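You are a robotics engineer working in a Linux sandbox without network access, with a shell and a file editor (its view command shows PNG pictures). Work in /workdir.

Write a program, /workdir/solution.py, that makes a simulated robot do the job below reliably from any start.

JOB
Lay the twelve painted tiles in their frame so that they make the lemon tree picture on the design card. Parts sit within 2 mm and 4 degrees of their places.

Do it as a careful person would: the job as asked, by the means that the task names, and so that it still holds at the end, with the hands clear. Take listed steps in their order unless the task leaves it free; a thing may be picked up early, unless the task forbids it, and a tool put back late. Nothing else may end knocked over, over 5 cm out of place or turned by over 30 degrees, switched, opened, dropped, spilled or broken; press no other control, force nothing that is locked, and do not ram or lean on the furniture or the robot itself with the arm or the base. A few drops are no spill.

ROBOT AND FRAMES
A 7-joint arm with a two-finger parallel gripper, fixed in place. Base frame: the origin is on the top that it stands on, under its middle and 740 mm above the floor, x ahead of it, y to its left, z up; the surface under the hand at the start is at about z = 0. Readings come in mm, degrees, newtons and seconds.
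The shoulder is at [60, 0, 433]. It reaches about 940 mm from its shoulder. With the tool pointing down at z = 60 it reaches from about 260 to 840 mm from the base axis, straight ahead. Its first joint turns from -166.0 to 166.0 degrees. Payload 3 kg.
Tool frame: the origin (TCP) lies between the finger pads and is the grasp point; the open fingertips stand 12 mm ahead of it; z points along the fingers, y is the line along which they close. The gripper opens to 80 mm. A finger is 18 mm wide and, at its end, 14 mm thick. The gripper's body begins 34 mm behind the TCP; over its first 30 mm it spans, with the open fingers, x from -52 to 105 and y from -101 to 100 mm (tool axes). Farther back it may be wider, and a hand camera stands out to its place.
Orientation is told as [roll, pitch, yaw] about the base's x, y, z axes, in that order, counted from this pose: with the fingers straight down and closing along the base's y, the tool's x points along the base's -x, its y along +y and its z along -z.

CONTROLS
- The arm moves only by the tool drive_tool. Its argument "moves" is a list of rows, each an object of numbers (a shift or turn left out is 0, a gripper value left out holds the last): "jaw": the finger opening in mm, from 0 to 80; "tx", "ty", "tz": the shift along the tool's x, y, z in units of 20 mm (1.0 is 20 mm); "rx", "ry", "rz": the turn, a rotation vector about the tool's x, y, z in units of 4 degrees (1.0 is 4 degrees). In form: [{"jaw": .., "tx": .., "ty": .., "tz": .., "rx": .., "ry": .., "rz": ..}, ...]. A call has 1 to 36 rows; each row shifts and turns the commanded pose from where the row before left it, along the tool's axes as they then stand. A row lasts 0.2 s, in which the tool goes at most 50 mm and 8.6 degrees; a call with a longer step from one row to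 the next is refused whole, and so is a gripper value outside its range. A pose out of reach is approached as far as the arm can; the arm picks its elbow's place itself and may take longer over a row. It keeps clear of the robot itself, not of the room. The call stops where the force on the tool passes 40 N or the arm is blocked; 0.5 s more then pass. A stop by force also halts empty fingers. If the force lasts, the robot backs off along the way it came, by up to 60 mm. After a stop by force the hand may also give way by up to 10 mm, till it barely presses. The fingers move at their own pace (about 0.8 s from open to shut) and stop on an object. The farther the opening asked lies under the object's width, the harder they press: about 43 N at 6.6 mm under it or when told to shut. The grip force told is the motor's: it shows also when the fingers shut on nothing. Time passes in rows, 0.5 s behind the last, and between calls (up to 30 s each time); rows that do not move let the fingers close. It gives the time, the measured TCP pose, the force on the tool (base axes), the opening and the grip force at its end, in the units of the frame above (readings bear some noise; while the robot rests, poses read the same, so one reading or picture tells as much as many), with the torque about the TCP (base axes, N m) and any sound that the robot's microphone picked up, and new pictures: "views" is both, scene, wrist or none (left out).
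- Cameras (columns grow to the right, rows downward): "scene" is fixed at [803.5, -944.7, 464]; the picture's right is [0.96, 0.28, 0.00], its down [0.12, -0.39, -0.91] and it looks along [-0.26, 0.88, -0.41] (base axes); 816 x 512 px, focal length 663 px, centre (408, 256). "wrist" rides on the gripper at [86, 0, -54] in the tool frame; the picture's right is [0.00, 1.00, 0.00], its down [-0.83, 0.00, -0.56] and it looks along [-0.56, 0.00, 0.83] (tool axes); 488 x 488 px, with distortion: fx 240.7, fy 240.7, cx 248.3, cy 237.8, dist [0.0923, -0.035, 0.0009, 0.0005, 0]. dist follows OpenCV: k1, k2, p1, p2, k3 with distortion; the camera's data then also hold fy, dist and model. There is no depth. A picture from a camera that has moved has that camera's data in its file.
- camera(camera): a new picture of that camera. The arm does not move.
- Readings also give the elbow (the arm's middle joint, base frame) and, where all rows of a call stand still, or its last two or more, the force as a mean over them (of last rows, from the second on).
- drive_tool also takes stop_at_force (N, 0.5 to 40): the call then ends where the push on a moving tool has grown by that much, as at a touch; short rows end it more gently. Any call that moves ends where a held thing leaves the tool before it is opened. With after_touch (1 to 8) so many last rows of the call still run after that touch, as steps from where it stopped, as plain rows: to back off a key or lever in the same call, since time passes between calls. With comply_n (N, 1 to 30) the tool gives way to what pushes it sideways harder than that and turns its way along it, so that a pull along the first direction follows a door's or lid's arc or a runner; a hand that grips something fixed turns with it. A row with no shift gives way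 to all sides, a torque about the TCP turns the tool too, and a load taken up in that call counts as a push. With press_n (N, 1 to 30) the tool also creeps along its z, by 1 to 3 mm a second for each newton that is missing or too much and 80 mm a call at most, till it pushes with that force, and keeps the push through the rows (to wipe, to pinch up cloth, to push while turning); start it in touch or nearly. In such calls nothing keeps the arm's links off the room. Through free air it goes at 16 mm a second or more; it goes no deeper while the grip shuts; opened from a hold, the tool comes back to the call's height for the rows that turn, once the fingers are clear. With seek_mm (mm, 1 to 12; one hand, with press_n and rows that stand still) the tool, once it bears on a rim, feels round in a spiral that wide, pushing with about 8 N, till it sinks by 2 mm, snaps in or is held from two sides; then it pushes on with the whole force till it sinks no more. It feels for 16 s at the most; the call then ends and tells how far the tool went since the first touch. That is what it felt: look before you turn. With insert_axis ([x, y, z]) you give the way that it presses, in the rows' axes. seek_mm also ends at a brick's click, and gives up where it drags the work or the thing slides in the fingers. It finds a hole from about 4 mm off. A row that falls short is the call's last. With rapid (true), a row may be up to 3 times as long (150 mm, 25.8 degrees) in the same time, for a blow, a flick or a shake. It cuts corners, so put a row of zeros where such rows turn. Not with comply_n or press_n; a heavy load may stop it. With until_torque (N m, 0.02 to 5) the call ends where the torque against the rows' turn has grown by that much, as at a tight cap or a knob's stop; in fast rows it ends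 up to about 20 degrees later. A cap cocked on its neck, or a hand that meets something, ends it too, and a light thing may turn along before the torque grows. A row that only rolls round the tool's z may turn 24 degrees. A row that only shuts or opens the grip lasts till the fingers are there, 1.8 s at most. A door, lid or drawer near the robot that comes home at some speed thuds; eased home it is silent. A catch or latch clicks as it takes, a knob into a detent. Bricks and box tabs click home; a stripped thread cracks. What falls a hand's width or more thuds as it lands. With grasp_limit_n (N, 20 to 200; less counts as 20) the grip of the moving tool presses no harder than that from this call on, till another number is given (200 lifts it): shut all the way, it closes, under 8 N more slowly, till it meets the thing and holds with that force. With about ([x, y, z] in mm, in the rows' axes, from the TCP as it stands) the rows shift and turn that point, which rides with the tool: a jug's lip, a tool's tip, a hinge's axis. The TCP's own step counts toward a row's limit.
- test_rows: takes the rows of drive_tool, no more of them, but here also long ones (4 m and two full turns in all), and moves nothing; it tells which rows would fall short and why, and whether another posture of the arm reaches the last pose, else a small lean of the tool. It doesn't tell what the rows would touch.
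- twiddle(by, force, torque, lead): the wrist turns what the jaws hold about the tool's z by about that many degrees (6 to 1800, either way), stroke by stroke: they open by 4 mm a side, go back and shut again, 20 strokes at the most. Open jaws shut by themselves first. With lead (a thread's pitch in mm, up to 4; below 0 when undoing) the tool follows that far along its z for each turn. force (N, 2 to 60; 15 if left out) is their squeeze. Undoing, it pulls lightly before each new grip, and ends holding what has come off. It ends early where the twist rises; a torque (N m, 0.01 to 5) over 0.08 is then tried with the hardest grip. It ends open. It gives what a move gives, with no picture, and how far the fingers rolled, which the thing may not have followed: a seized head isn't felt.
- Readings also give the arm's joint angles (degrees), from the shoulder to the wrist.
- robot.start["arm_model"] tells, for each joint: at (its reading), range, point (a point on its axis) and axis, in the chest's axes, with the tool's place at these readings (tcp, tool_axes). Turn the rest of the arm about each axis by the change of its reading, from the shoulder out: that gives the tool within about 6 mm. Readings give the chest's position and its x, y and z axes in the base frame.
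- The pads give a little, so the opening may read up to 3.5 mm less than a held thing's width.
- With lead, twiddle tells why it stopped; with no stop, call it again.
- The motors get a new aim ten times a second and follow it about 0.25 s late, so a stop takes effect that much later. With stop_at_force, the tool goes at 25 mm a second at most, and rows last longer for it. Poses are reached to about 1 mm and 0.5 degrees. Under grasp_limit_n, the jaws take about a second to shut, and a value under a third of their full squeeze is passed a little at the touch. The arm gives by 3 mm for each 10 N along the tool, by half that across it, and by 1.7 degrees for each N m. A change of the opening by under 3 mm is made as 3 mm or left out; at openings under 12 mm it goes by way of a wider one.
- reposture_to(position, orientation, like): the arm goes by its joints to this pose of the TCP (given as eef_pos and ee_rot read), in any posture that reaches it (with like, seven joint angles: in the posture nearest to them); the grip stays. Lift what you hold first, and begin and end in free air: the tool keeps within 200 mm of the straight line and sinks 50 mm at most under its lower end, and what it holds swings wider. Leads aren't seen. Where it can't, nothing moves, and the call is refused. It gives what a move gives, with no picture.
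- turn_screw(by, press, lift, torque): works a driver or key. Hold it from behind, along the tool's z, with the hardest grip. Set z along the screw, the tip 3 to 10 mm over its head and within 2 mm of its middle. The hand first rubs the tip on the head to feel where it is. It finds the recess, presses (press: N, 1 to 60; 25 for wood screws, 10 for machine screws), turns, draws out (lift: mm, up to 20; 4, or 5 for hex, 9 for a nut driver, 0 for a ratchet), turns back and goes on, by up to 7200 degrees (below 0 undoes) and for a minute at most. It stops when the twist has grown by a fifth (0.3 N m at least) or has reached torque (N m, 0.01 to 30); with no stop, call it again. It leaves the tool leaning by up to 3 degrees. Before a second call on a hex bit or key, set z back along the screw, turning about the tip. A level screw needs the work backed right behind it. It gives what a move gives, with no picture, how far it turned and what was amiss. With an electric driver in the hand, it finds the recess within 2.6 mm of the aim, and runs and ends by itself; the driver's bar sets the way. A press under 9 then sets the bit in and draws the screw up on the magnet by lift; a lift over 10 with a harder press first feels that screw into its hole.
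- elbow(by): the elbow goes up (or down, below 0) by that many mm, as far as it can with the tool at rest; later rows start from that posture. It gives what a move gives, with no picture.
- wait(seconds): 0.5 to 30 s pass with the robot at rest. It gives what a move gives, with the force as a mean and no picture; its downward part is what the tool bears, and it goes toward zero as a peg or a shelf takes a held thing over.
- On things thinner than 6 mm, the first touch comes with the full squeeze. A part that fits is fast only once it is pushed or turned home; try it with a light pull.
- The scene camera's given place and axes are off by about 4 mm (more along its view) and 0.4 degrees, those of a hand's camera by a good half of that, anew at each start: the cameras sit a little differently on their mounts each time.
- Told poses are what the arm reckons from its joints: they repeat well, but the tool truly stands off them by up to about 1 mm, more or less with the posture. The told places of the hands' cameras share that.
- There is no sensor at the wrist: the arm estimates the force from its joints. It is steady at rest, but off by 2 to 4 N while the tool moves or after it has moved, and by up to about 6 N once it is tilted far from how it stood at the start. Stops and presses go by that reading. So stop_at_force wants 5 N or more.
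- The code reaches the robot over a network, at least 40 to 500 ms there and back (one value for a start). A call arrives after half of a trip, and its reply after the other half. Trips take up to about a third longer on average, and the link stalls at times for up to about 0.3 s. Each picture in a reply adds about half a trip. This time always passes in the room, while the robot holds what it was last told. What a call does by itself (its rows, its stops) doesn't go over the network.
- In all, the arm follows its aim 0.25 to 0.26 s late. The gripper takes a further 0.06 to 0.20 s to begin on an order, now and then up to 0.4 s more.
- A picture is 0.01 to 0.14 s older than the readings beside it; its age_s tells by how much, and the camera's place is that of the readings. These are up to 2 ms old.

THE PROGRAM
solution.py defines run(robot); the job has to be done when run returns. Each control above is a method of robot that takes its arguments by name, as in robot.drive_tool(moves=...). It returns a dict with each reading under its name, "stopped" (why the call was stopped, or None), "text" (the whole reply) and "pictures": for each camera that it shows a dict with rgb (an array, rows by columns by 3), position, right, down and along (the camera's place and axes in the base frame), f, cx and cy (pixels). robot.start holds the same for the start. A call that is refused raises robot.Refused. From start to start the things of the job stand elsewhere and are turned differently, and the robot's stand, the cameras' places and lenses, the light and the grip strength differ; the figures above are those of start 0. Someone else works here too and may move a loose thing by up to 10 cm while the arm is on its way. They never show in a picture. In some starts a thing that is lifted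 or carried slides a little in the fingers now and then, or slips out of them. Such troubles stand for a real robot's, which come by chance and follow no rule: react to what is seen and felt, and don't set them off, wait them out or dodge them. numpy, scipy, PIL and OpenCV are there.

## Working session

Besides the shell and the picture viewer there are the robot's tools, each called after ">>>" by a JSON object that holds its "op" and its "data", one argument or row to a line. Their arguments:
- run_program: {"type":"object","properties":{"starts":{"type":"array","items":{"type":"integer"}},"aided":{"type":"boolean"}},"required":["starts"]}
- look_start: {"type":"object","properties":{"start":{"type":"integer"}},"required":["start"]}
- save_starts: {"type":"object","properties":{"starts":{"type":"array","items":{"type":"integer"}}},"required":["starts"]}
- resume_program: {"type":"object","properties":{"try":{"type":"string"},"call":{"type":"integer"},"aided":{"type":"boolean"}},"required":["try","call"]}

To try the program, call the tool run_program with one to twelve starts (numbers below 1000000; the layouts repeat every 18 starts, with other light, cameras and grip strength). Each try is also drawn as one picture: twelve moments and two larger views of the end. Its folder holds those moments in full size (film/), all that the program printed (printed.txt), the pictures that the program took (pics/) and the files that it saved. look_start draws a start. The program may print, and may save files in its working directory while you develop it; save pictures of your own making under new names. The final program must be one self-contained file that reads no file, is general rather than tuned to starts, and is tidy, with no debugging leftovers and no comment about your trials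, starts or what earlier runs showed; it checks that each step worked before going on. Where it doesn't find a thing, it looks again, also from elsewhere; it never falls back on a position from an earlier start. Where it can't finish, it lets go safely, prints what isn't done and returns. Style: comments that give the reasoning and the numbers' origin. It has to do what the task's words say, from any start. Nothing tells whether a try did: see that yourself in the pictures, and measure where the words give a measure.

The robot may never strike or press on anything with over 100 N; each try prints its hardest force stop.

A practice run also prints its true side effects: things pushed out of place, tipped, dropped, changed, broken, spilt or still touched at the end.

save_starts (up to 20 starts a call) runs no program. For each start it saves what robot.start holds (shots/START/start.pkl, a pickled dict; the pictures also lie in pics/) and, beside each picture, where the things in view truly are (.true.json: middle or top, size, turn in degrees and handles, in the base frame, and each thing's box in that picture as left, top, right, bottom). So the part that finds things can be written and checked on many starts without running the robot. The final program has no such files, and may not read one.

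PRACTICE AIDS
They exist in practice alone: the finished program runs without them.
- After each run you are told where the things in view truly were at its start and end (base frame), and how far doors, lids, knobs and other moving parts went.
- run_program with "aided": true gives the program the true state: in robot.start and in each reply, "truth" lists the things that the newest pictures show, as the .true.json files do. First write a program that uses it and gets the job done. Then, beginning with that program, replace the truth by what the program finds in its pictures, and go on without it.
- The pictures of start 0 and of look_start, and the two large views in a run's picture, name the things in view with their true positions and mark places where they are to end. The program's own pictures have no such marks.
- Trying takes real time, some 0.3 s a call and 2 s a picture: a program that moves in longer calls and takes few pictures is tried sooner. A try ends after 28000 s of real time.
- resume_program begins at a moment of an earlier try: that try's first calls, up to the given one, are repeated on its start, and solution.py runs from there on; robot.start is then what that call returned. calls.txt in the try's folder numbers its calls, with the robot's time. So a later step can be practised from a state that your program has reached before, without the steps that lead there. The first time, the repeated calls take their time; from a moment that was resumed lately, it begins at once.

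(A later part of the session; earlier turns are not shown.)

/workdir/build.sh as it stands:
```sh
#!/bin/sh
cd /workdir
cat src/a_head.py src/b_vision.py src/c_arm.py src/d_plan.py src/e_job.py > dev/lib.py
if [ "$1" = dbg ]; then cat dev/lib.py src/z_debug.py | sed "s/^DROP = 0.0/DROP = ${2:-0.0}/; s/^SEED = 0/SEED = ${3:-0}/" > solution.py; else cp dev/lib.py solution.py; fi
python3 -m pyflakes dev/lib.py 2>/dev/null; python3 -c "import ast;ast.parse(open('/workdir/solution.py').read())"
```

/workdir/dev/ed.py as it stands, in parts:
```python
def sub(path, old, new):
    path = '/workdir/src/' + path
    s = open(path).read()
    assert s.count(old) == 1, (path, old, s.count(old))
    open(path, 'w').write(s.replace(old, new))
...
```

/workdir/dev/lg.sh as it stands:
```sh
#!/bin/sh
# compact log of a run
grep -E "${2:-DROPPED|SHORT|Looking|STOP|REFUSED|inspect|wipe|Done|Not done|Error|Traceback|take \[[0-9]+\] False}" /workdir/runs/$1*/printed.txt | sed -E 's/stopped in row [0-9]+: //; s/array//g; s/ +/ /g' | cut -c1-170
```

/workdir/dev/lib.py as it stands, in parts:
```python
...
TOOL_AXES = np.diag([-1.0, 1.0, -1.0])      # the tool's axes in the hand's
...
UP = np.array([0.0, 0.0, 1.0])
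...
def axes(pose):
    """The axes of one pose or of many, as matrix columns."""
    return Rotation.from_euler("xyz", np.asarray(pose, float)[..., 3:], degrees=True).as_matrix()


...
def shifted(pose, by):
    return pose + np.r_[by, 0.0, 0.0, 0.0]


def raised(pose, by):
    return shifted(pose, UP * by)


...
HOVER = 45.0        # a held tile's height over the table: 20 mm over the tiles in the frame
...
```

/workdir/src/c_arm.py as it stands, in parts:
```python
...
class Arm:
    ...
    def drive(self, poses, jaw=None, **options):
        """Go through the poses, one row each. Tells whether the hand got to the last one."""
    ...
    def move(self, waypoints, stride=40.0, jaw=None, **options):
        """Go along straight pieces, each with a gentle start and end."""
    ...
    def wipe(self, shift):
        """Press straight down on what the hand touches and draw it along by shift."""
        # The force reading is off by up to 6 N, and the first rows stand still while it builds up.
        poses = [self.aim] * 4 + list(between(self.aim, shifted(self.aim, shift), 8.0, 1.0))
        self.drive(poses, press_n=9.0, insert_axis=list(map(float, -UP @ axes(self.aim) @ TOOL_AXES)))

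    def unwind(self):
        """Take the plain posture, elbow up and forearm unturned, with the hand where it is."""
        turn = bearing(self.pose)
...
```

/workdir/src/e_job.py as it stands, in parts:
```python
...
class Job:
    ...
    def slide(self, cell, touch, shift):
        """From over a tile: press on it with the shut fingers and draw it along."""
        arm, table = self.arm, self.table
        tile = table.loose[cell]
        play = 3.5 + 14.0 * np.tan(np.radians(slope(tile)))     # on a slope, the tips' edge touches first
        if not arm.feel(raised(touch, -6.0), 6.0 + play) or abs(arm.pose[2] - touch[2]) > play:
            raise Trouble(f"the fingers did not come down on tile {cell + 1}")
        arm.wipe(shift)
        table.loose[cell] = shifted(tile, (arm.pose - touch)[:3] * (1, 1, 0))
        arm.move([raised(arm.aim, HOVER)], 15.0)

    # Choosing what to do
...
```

View /workdir/dev/t.png

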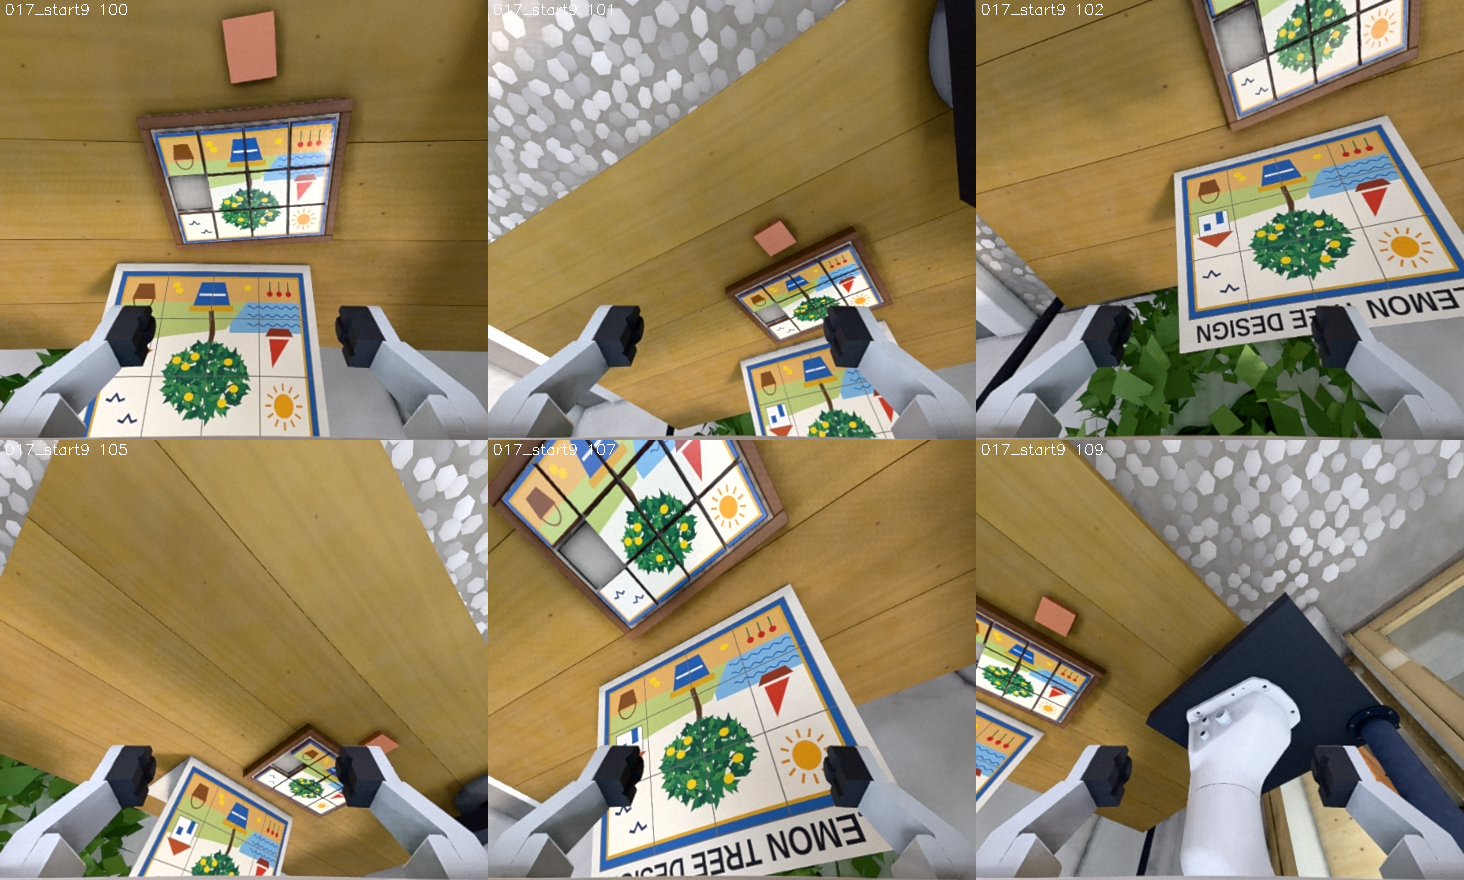

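```bash
cd /workdir; dev/lg.sh 017_start10; echo; dev/lg.sh 017_start11; echo; awk '/\[560s\] inspect/,/\[796s\]/' runs/017_start9/printed.txt | grep -vE "find_frame|search_tiles|look [0-9]+ at" | sed -E 's/array//g; s/ +/ /g' | cut -c1-150
```

```text
 [136s] take [3] False (64.2, ([ 0. , 0. , 3.3, 0. , 0. , 180. ]))
 STOP the held thing left the tool; the commanded pose is now t [ 327.6 -182.7 48.3 -0.1 -0.2 -137.3] [-1.7, -0.1, -0.7]
Looking again: tile 4 did not come up.
 [156s] inspect [3] None (3, {})
 DROPPED 3 [86.6 55.1 6.7 0. 0. -1.7]
Looking again: test drop.
 [200s] inspect [3] None (3, {3: ([ 1.8, 0.1, 4.2, 0.3, -7.4, -1.4])})
 [216s] wipe [] None (([-4.2, 3.2, 0. ]), ([ 625.8, -167.3, 36.4, 0. , 0.1, -16.4]), [-1.0, -0.3, 1.0])
 [225s] inspect [3] None (4, {})
 DROPPED 5 [-109.9 -66.3 -0. 0. 0. 85. ]
Looking again: test drop.
 [290s] inspect [5] None (5, {5: ([-81.3, -65.6, 9.8, 0.4, 0. , 84.7])})
 [405s] wipe [] None (([48.3, 12.9, 0. ]), ([375. , -64.3, 24.7, -0.1, 0. , -15.7]), [-6.5, 0.9, 11.4])
 DROPPED 6 [-5.2 13.4 0. 0. 0. 74.5]
Looking again: test drop.
 [437s] inspect [6] None (7, {6: ([-33.5, 13.6, 13.3, 0.2, 0.6, 74.1])})
 STOP the held thing left the tool; the commanded pose is now t [492.4 51. 65.8 0. 0. 73.7] [-0.3, 0.5, -0.9]
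Looking again: tile 7 did not come up.
 [504s] inspect [6] None (7, {})
 DROPPED 6 [ 87.7 91.1 0. -0. 0. 276.2]
Looking again: test drop.
 [533s] inspect [6] None (7, {6: ([ 48.8, 122.1, 0.2, 1.3, -27.7, -99. ])})
 [606s] wipe [] None (([-17.7, 17.7, 0. ]), ([ 743.3, -321.3, 27.1, -0.1, -15.7, -25.3]), [2.4, -3.6, 8.3])
 SHORT [ 742.1 -319.8 72.2 -0.1 -15.4 -25.2] [ 741.4 -318.9 66.4 0.2 -15.2 -25.4] [-12. 65. -14. 79. 28. 24. -16.] time: 608.0
 STOP the held thing left the tool; the commanded pose is now t [ 745.1 -325.9 58.4 -0.2 -0.1 -10.3] [0.1, 0.5, -0.2]
Looking again: tile 11 did not come up.
 [627s] inspect [10] None (8, {})
 DROPPED 10 [-89.3 118.2 -0. 0. 0. -10.8]
Looking again: test drop.
 [664s] inspect [10] None (8, {10: ([-126. , 196.2, -11.3, -0.1, 0.3, -18. ])})
 [736s] wipe [] None (([-48.3, 12.9, 0. ]), ([ 779.2, -213.8, 27.3, -15.5, 0.1, 73.8]), [4.5, 0.8, 8.6])
 SHORT [ 778. -213.4 72.3 -15.2 0.1 73.5] [ 776.7 -213.7 66. -15. 0.1 73.8] [-24. 63. 8. 82. -16. 22. -81.] time: 738.1
 DROPPED 0 [-79. 53.3 6.7 -0. 0. 2.5]
Looking again: test drop.
 [766s] inspect [0] None (9, {0: ([ 7.1, -3.6, 10.6, -8.1, 0.9, 1.5])})
 [783s] wipe [] None (([-0.4, 9.9, 0. ]), ([518. , -38.3, 43.3, 0. , -0.1, -6.1]), [-1.7, 0.3, 0.5])
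 [792s] inspect [0] None (9, {0: ([ 5.8, -0.5, 3.4, 0.3, -7.6, -1.2])})
 [804s] wipe [] None (([-6. , 6.7, 0. ]), ([506.6, -42.2, 36.4, 0.1, -0.1, -6.3]), [-0.2, -0.1, 1.4])
 [813s] inspect [0] None (10, {})
 [829s] wipe [] None (([115., 0., 0.]), ([387.5, 4.7, 26.1, 0. , 15. , 1.4]), [-5.5, -0.5, 7.8])
 [874s] wipe [] None (([-40. , 69.3, 0. ]), ([ 697.4, -382.4, 27. , 0.4, -25.7, -34.7]), [1.2, -2.0, 8.6])
 SHORT [ 697. -381.6 72. 0.5 -25.5 -34.7] [ 695.6 -380.1 65.4 0.7 -25.1 -34.8] [-24. 62. -6. 89. 22. 4. -12.] time: 875.6
 DROPPED 2 [-138.3 -114. 0. 0. 0. 263.9]
Looking again: test drop.
 [903s] inspect [2] None (11, {})
Done: all twelve tiles lie in the frame as on the card.

 DROPPED 11 [122.1 -79.7 -0. -0. 0. 268.3]
Looking again: test drop.
 [152s] inspect [11] None (2, {11: ([ 35.2, -23.4, 9.5, -0.4, -0.1, -91.8])})
 DROPPED 10 [-28.3 0.2 -0. 0. 0. 6.5]
Looking again: test drop.
 [233s] inspect [10] None (3, {11: ([ 34.8, -23.5, 8.3, -0.7, -0.3, -91.9]), 10: ([-62.1, 59.8, 5.8, 2.5, 7.4, -7.4])})
 DROPPED 10 [ 34.7 -50.5 6.7 -0. 0. 0.8]
Looking again: test drop.
 [302s] inspect [10] None (3, {11: ([ 34.5, -23.9, 8.8, -0.6, -0.6, -92. ]), 10: ([ 2.4, 0.9, 5.7, 1.6, -6.6, 3.8])})
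 [320s] wipe [] None (([-2.6, 5.3, 0. ]), ([ 155.3, -456. , 39.8, -0.3, -0.6, -77.9]), [1.8, -4.5, 6.2])
 [328s] inspect [10] None (3, {11: ([ 34.4, -23.9, 8.7, -0.5, -0.6, -92.1]), 10: ([ 2.4, -0.3, 4.8, -0.6, -6.2, 0.5])})
 [339s] wipe [] None (([0.5, 5.2, 0. ]), ([ 164.3, -453.5, 37.6, 0.2, -0.1, -77. ]), [-0.5, -1.7, 1.9])
 [348s] inspect [10] None (4, {11: ([ 34.4, -23.7, 8.5, -0.7, -0.6, -92. ])})
 STOP the held thing left the tool; the commanded pose is now [ 202. -428.8 65.9 0.4 -0.3 -71.9] [-1.4, -1.3, -1.6]
Looking again: a move was stopped.
 [433s] inspect [4] None (5, {4: ([ 85.9, -30.7, 13.7, -6.8, -10.9, 30.5])})
 DROPPED 4 [-132.1 113.2 -0. -0. 0. 5.1]
Looking again: test drop.
 [495s] inspect [4] None (5, {4: ([-50.4, 130.3, -1.2, -25.1, -0.2, 21.5])})
 DROPPED 4 [-86.2 -5.5 6.7 -0. 0. -2.6]
Looking again: test drop.
 [590s] inspect [4] None (6, {4: ([-1.9, -2.8, 3.9, -6.8, 0.3, -0.1])})
 [617s] wipe [] None (([ 5.1, -1.3, 0. ]), ([ 233.2, -357. , 40. , 0.1, 0.3, -64.5]), [-5.4, 1.0, 8.0])
 [626s] inspect [4] None (6, {4: ([-1.6, -1.4, 4.2, -6.4, 0.6, -0.2])})
 [638s] wipe [] None (([ 4.3, -1.9, 0. ]), ([ 234.6, -359.7, 37. , 0. , -0.1, -64.5]), [-1.7, -0.8, -0.5])
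 [647s] inspect [4] None (7, {})
 [661s] wipe [] None (([ 43.3, -25. , 0. ]), ([ 249.8, -255.4, 24.8, 0.1, 0.1, -57.5]), [-7.1, 2.7, 9.2])
 DROPPED 3 [133. 35.6 0. 0. 0. -56. ]
Looking again: test drop.
 [692s] inspect [3] None (7, {})
 [764s] inspect [11] None (7, {})
 [779s] inspect [3] None (7, {3: ([ 69.4, -18.2, 0.4, -23.5, 3.8, -80.3])})
 [856s] wipe [] None (([-99.6, -57.5, 0. ]), ([ 7.2, -297.9, 27. , 2.5, 14.8, -82.2]), [3.2, 3.7, 10.1])
 DROPPED 1 [-33.8 58.7 6.7 0. 0. 3.5]
Looking again: test drop.
 [886s] inspect [1] None (8, {1: ([-4.6, 0.3, 3.2, -0.3, 7.6, -0.4])})
 [903s] wipe [] None (([-1., -7., 0.]), ([ 276. , -426.6, 36.6, 0.3, 0.2, -62.8]), [-1.4, 1.2, 0.6])
 [912s] inspect [1] None (9, {})
 [928s] wipe [] None (([25. , 43.3, 0. ]), ([ 382.9, -691.6, 27.6, -15.5, -0.1, 21.5]), [-2.3, -3.2, 7.4])
 SHORT [ 383.6 -689.6 72.7 -15.2 -0.2 21.5] [ 383.3 -688.9 66.8 -15. -0.3 21.6] [-67. 64. 3. 78. -7. 23. -82.] time: 930.1
 STOP the held thing left the tool; the commanded pose is now t [ 362.8 -693.1 65.3 -0.1 0.3 -19.6] [-1.2, 1.0, -1.8]
Looking again: tile 3 did not come up.
 [947s] inspect [2] None (9, {})
 DROPPED 2 [32.6 66.6 6.7 -0. 0. -0.7]
Looking again: test drop.
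 [981s] inspect [2] None (9, {2: ([3.9, 6.5, 7.8, 2.1, 0.3, 0.5])})
 [1000s] wipe [] None (([-9. , 2.8, 0. ]), ([ 264.2, -465.9, 40.5, 0. , 0.2, -65.3]), [-0.1, -0.8, 3.7])
 [1009s] inspect [2] None (9, {2: ([ 1.4, 1.2, 5.2, -0. , -6.1, 1.4])})
 [1020s] wipe [] None (([-1.2, 4.2, 0. ]), ([ 274.7, -453.3, 36.9, 0.1, -0.2, -64.7]), [-0.1, -0.6, 1.5])
 [1030s] inspect [2] None (10, {})
 [1044s] wipe [] None (([ 0., 50., 0.]), ([ 254.7, -727.6, 26.7, 0.1, -15.7, -75.7]), [-0.2, -6.4, 9.7])
 SHORT [ 255. -725.6 71.6 -0. -15.4 -75.6] [ 254.9 -723.8 65.1 0.3 -15. -75.7] [-67. 63. -9. 81. 19. 22. -11.] time: 1046.2
 DROPPED 5 [-23.3 -9. 6.7 0. 0. 0.3]
Looking again: test drop.
 [1074s] inspect [5] None (10, {5: ([-0.3, -4.9, 4.4, -6.3, -0.1, 1.9])})
 [1093s] wipe [] None (([ 5.9, -0.1, 0. ]), ([ 235.6, -411.1, 37.1, -0.1, -0.3, -67.5]), [-1.7, -0.6, 0.4])
 [1102s] inspect [5] None (11, {})
 [1121s] wipe [] None (([ 109.6, -109.6, 0. ]), ([ 363. , -106.1, 29. , 5.2, 24.8, -2. ]), [-8.5, 3.1, 11.6])
Done: all twelve tiles lie in the frame as on the card.

 [560s] inspect [6] None (6, {2: ([-67.9, -7.3, 9.1, -1. , 8.6, -3.3]), 6: ([ 45.4, -3.8, 8.5, 10.2, 8.7, 107. ])})
 [592s] unwind [] None [ -90. -13. -3. 142. -1. 51. -182.]
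 [598s] unwind [] None [-96. -12. 3. 141. 1. 51. -46.]
 [620s] unwind [] None [-23. -13. 3. 142. 1. 51. 55.]
 [625s] unwind [] None [-17. -13. -2. 142. -0. 51. -45.]
 [661s] locate [6] [ 291.3 -439. 33.2 10.9 9.2 382.1] ASTRAY
 [665s] feel [] False ('take', 'off', ([ 0.3, 0.2, -0.3, -0.1, 0.1, 0.2]), 'held', None)
 [669s] take [6] True (54.4, ([ -1. , 1.1, -0.1, -10.3, -8.5, 1.5]))
 [676s] feel [] True ('put_down', 'off', ([-0.2, -0.5, 3.7, 0.1, 0.1, 0. ]), 'held', ([ 0.9, -1.1, -0.1, 10.2, 8.7, 360. ]))
 [679s] put_down [] True [ 260.4 -549.7 12.7 0. 0. 426.7]
 [685s] locate [6] [ 258.9 -550.9 12.9 -0.2 0.1 426.3] 
 [689s] feel [] False ('take', 'off', ([ 0.5, 0.4, -0.4, 0.2, 0. , -0.2]), 'held', None)
 [693s] take [6] True (53.3, ([0. , 0. , 8.3, 0. , 0. , 0. ]))
 [704s] feel [] True ('put_in', 'off', ([ 0. , -0.3, 7. , -0.1, 0.1, 0. ]), 'held', ([ 0.3, -0.1, -8.1, 0. , 0. , 359.8]))
 [708s] locate [6] [ 290.8 -393.9 25.3 0.4 1.1 -85.1] ('SEAT', ([0.7, 0.3, 0.9, 0.1, 1.2, 0.1]))
 [712s] locate [2] [ 334.9 -322.3 33.4 -0.9 8.7 271.1] ASTRAY
 [716s] feel [] False ('take', 'off', ([ 0.3, -0.6, -0.5, 0.1, -0. , -0.3]), 'held', None)
 [720s] take [2] True (53.3, ([-1.6, -0.2, 4.3, 1. , -8.6, -0.1]))
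 [727s] feel [] True ('put_down', 'off', ([-0.2, -0.5, 2.9, 0.1, 0. , -0.2]), 'held', ([ 1. , 0.1, -3.9, -1. , 8.6, 360. ]))
 [730s] put_down [] True [ 375.2 -171.6 12.7 0. 0. 271.4]
 [735s] locate [2] [ 375.5 -170.7 12.4 -0.8 0.5 271.6] 
 [740s] feel [] False ('take', 'off', ([-0.1, 0.2, -0.9, 0.1, -0.2, 0.3]), 'held', None)
 [743s] take [2] True (53.3, ([ 0. , 0. , 3.3, 0. , 0. , 90. ]))
 [752s] feel [] True ('put_in', 'off', ([ 0.8, -0.1, 5.5, -0.2, 0. , 0.1]), 'held', ([ 0.9, -0.2, -2.5, 0. , 0. , 269.9]))
 [756s] locate [2] [ 348.9 -388.8 24.3 -0.3 0.7 -84.9] ('SEAT', ([ 0.3, 0.3, -0.8, -0.1, 0.5, 0.3]))
 [760s] locate [5] [ 330.3 -699.5 13.2 -0.8 -1.3 153.7] 
 [764s] feel [] False ('take', 'off', ([-0. , -0.4, -0.9, -0.2, 0.1, 0.1]), 'held', None)
 [768s] take [5] True (53.3, ([ 0. , 0. , 8.3, 0. , 0. , 180. ]))
 [778s] feel [] True ('put_in', 'off', ([ 0.7, -0.2, 7.2, 0.1, 0. , 0. ]), 'held', ([ -0. , -0.1, -7.6, 0. , 0. , 180. ]))
 [783s] locate [5] [ 285.4 -335.5 24.7 0.1 -1. -85.3] ('SEAT', ([ 0.4, -0.6, 0.3, -0.1, -0.7, -0.1]))
 [792s] feel [] True ('slide', 'off', ([-0.2, 0.4, 6. , 0.1, -0.2, 0. ]), 'held', None)
 [796s] wipe [] None (([ -0., -115., 0.]), ([ 95. , -322.9, 26.8, -0.1, -15.3, 95.7]), [0.3, 3.7, 7.6])
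```

```bash
cd /workdir; ./build.sh dbg; grep -n "^DROP" solution.py; cat runs/015_start*/printed.txt runs/016*/printed.txt runs/017*/printed.txt | grep -c DROPPED;  cat runs/01[3-7]_start*/printed.txt | grep "Looking again" | sed -E 's/[0-9]+/N/' | sort | uniq -c
```

```text
1669:DROP = 0.0
33
     10 Looking again: a move was stopped.
     33 Looking again: test drop.
      3 Looking again: the fingers did not come down on tile N.
      1 Looking again: the fingers met something beside tile N.
      1 Looking again: the frame is not where it was.
      2 Looking again: the grip on tile N failed.
      9 Looking again: tile N did not come up.
      7 Looking again: tile N is not in the fingers as it should be.
      6 Looking again: tile N is not where it was.
      2 Looking again: tile N would not slide.
```

```bash
cd /workdir/dev; cat ed.py; python3 - <<'E'
from ed import *
sub('c_arm.py','''        """Press straight down on what the hand touches and draw it along by shift."""
''','''        """Press straight down on what the hand touches, draw it along by shift and rise again."""
''')
sub('c_arm.py','''        self.drive(poses, press_n=9.0, insert_axis=list(map(float, -UP @ axes(self.aim) @ TOOL_AXES)))
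''','''        self.drive(poses, press_n=9.0, insert_axis=list(map(float, -UP @ axes(self.aim) @ TOOL_AXES)))
        self.move([raised(self.aim, HOVER + 5.0)], 15.0)
        self.aim = self.pose.copy()     # pressing has taken the commanded pose some mm further down
''')
sub('e_job.py','''        table.loose[cell] = shifted(tile, (arm.pose - touch)[:3] * (1, 1, 0))
        arm.move([raised(arm.aim, HOVER)], 15.0)
''','''        table.loose[cell] = shifted(tile, (arm.pose - touch)[:3] * (1, 1, 0))
''')
E
cd ..; ./build.sh dbg
```

```text
def sub(path, old, new):
    path = '/workdir/src/' + path
    s = open(path).read()
    assert s.count(old) == 1, (path, old, s.count(old))
    open(path, 'w').write(s.replace(old, new))
def span(path, first, last, new):
    """replace from first up to (not including) last"""
    path = '/workdir/src/' + path
    s = open(path).read()
    assert s.count(first) == 1, (path, first, s.count(first))
    a = s.index(first); b = s.index(last, a + 1) if last else len(s)
    open(path, 'w').write(s[:a] + new + s[b:])
```

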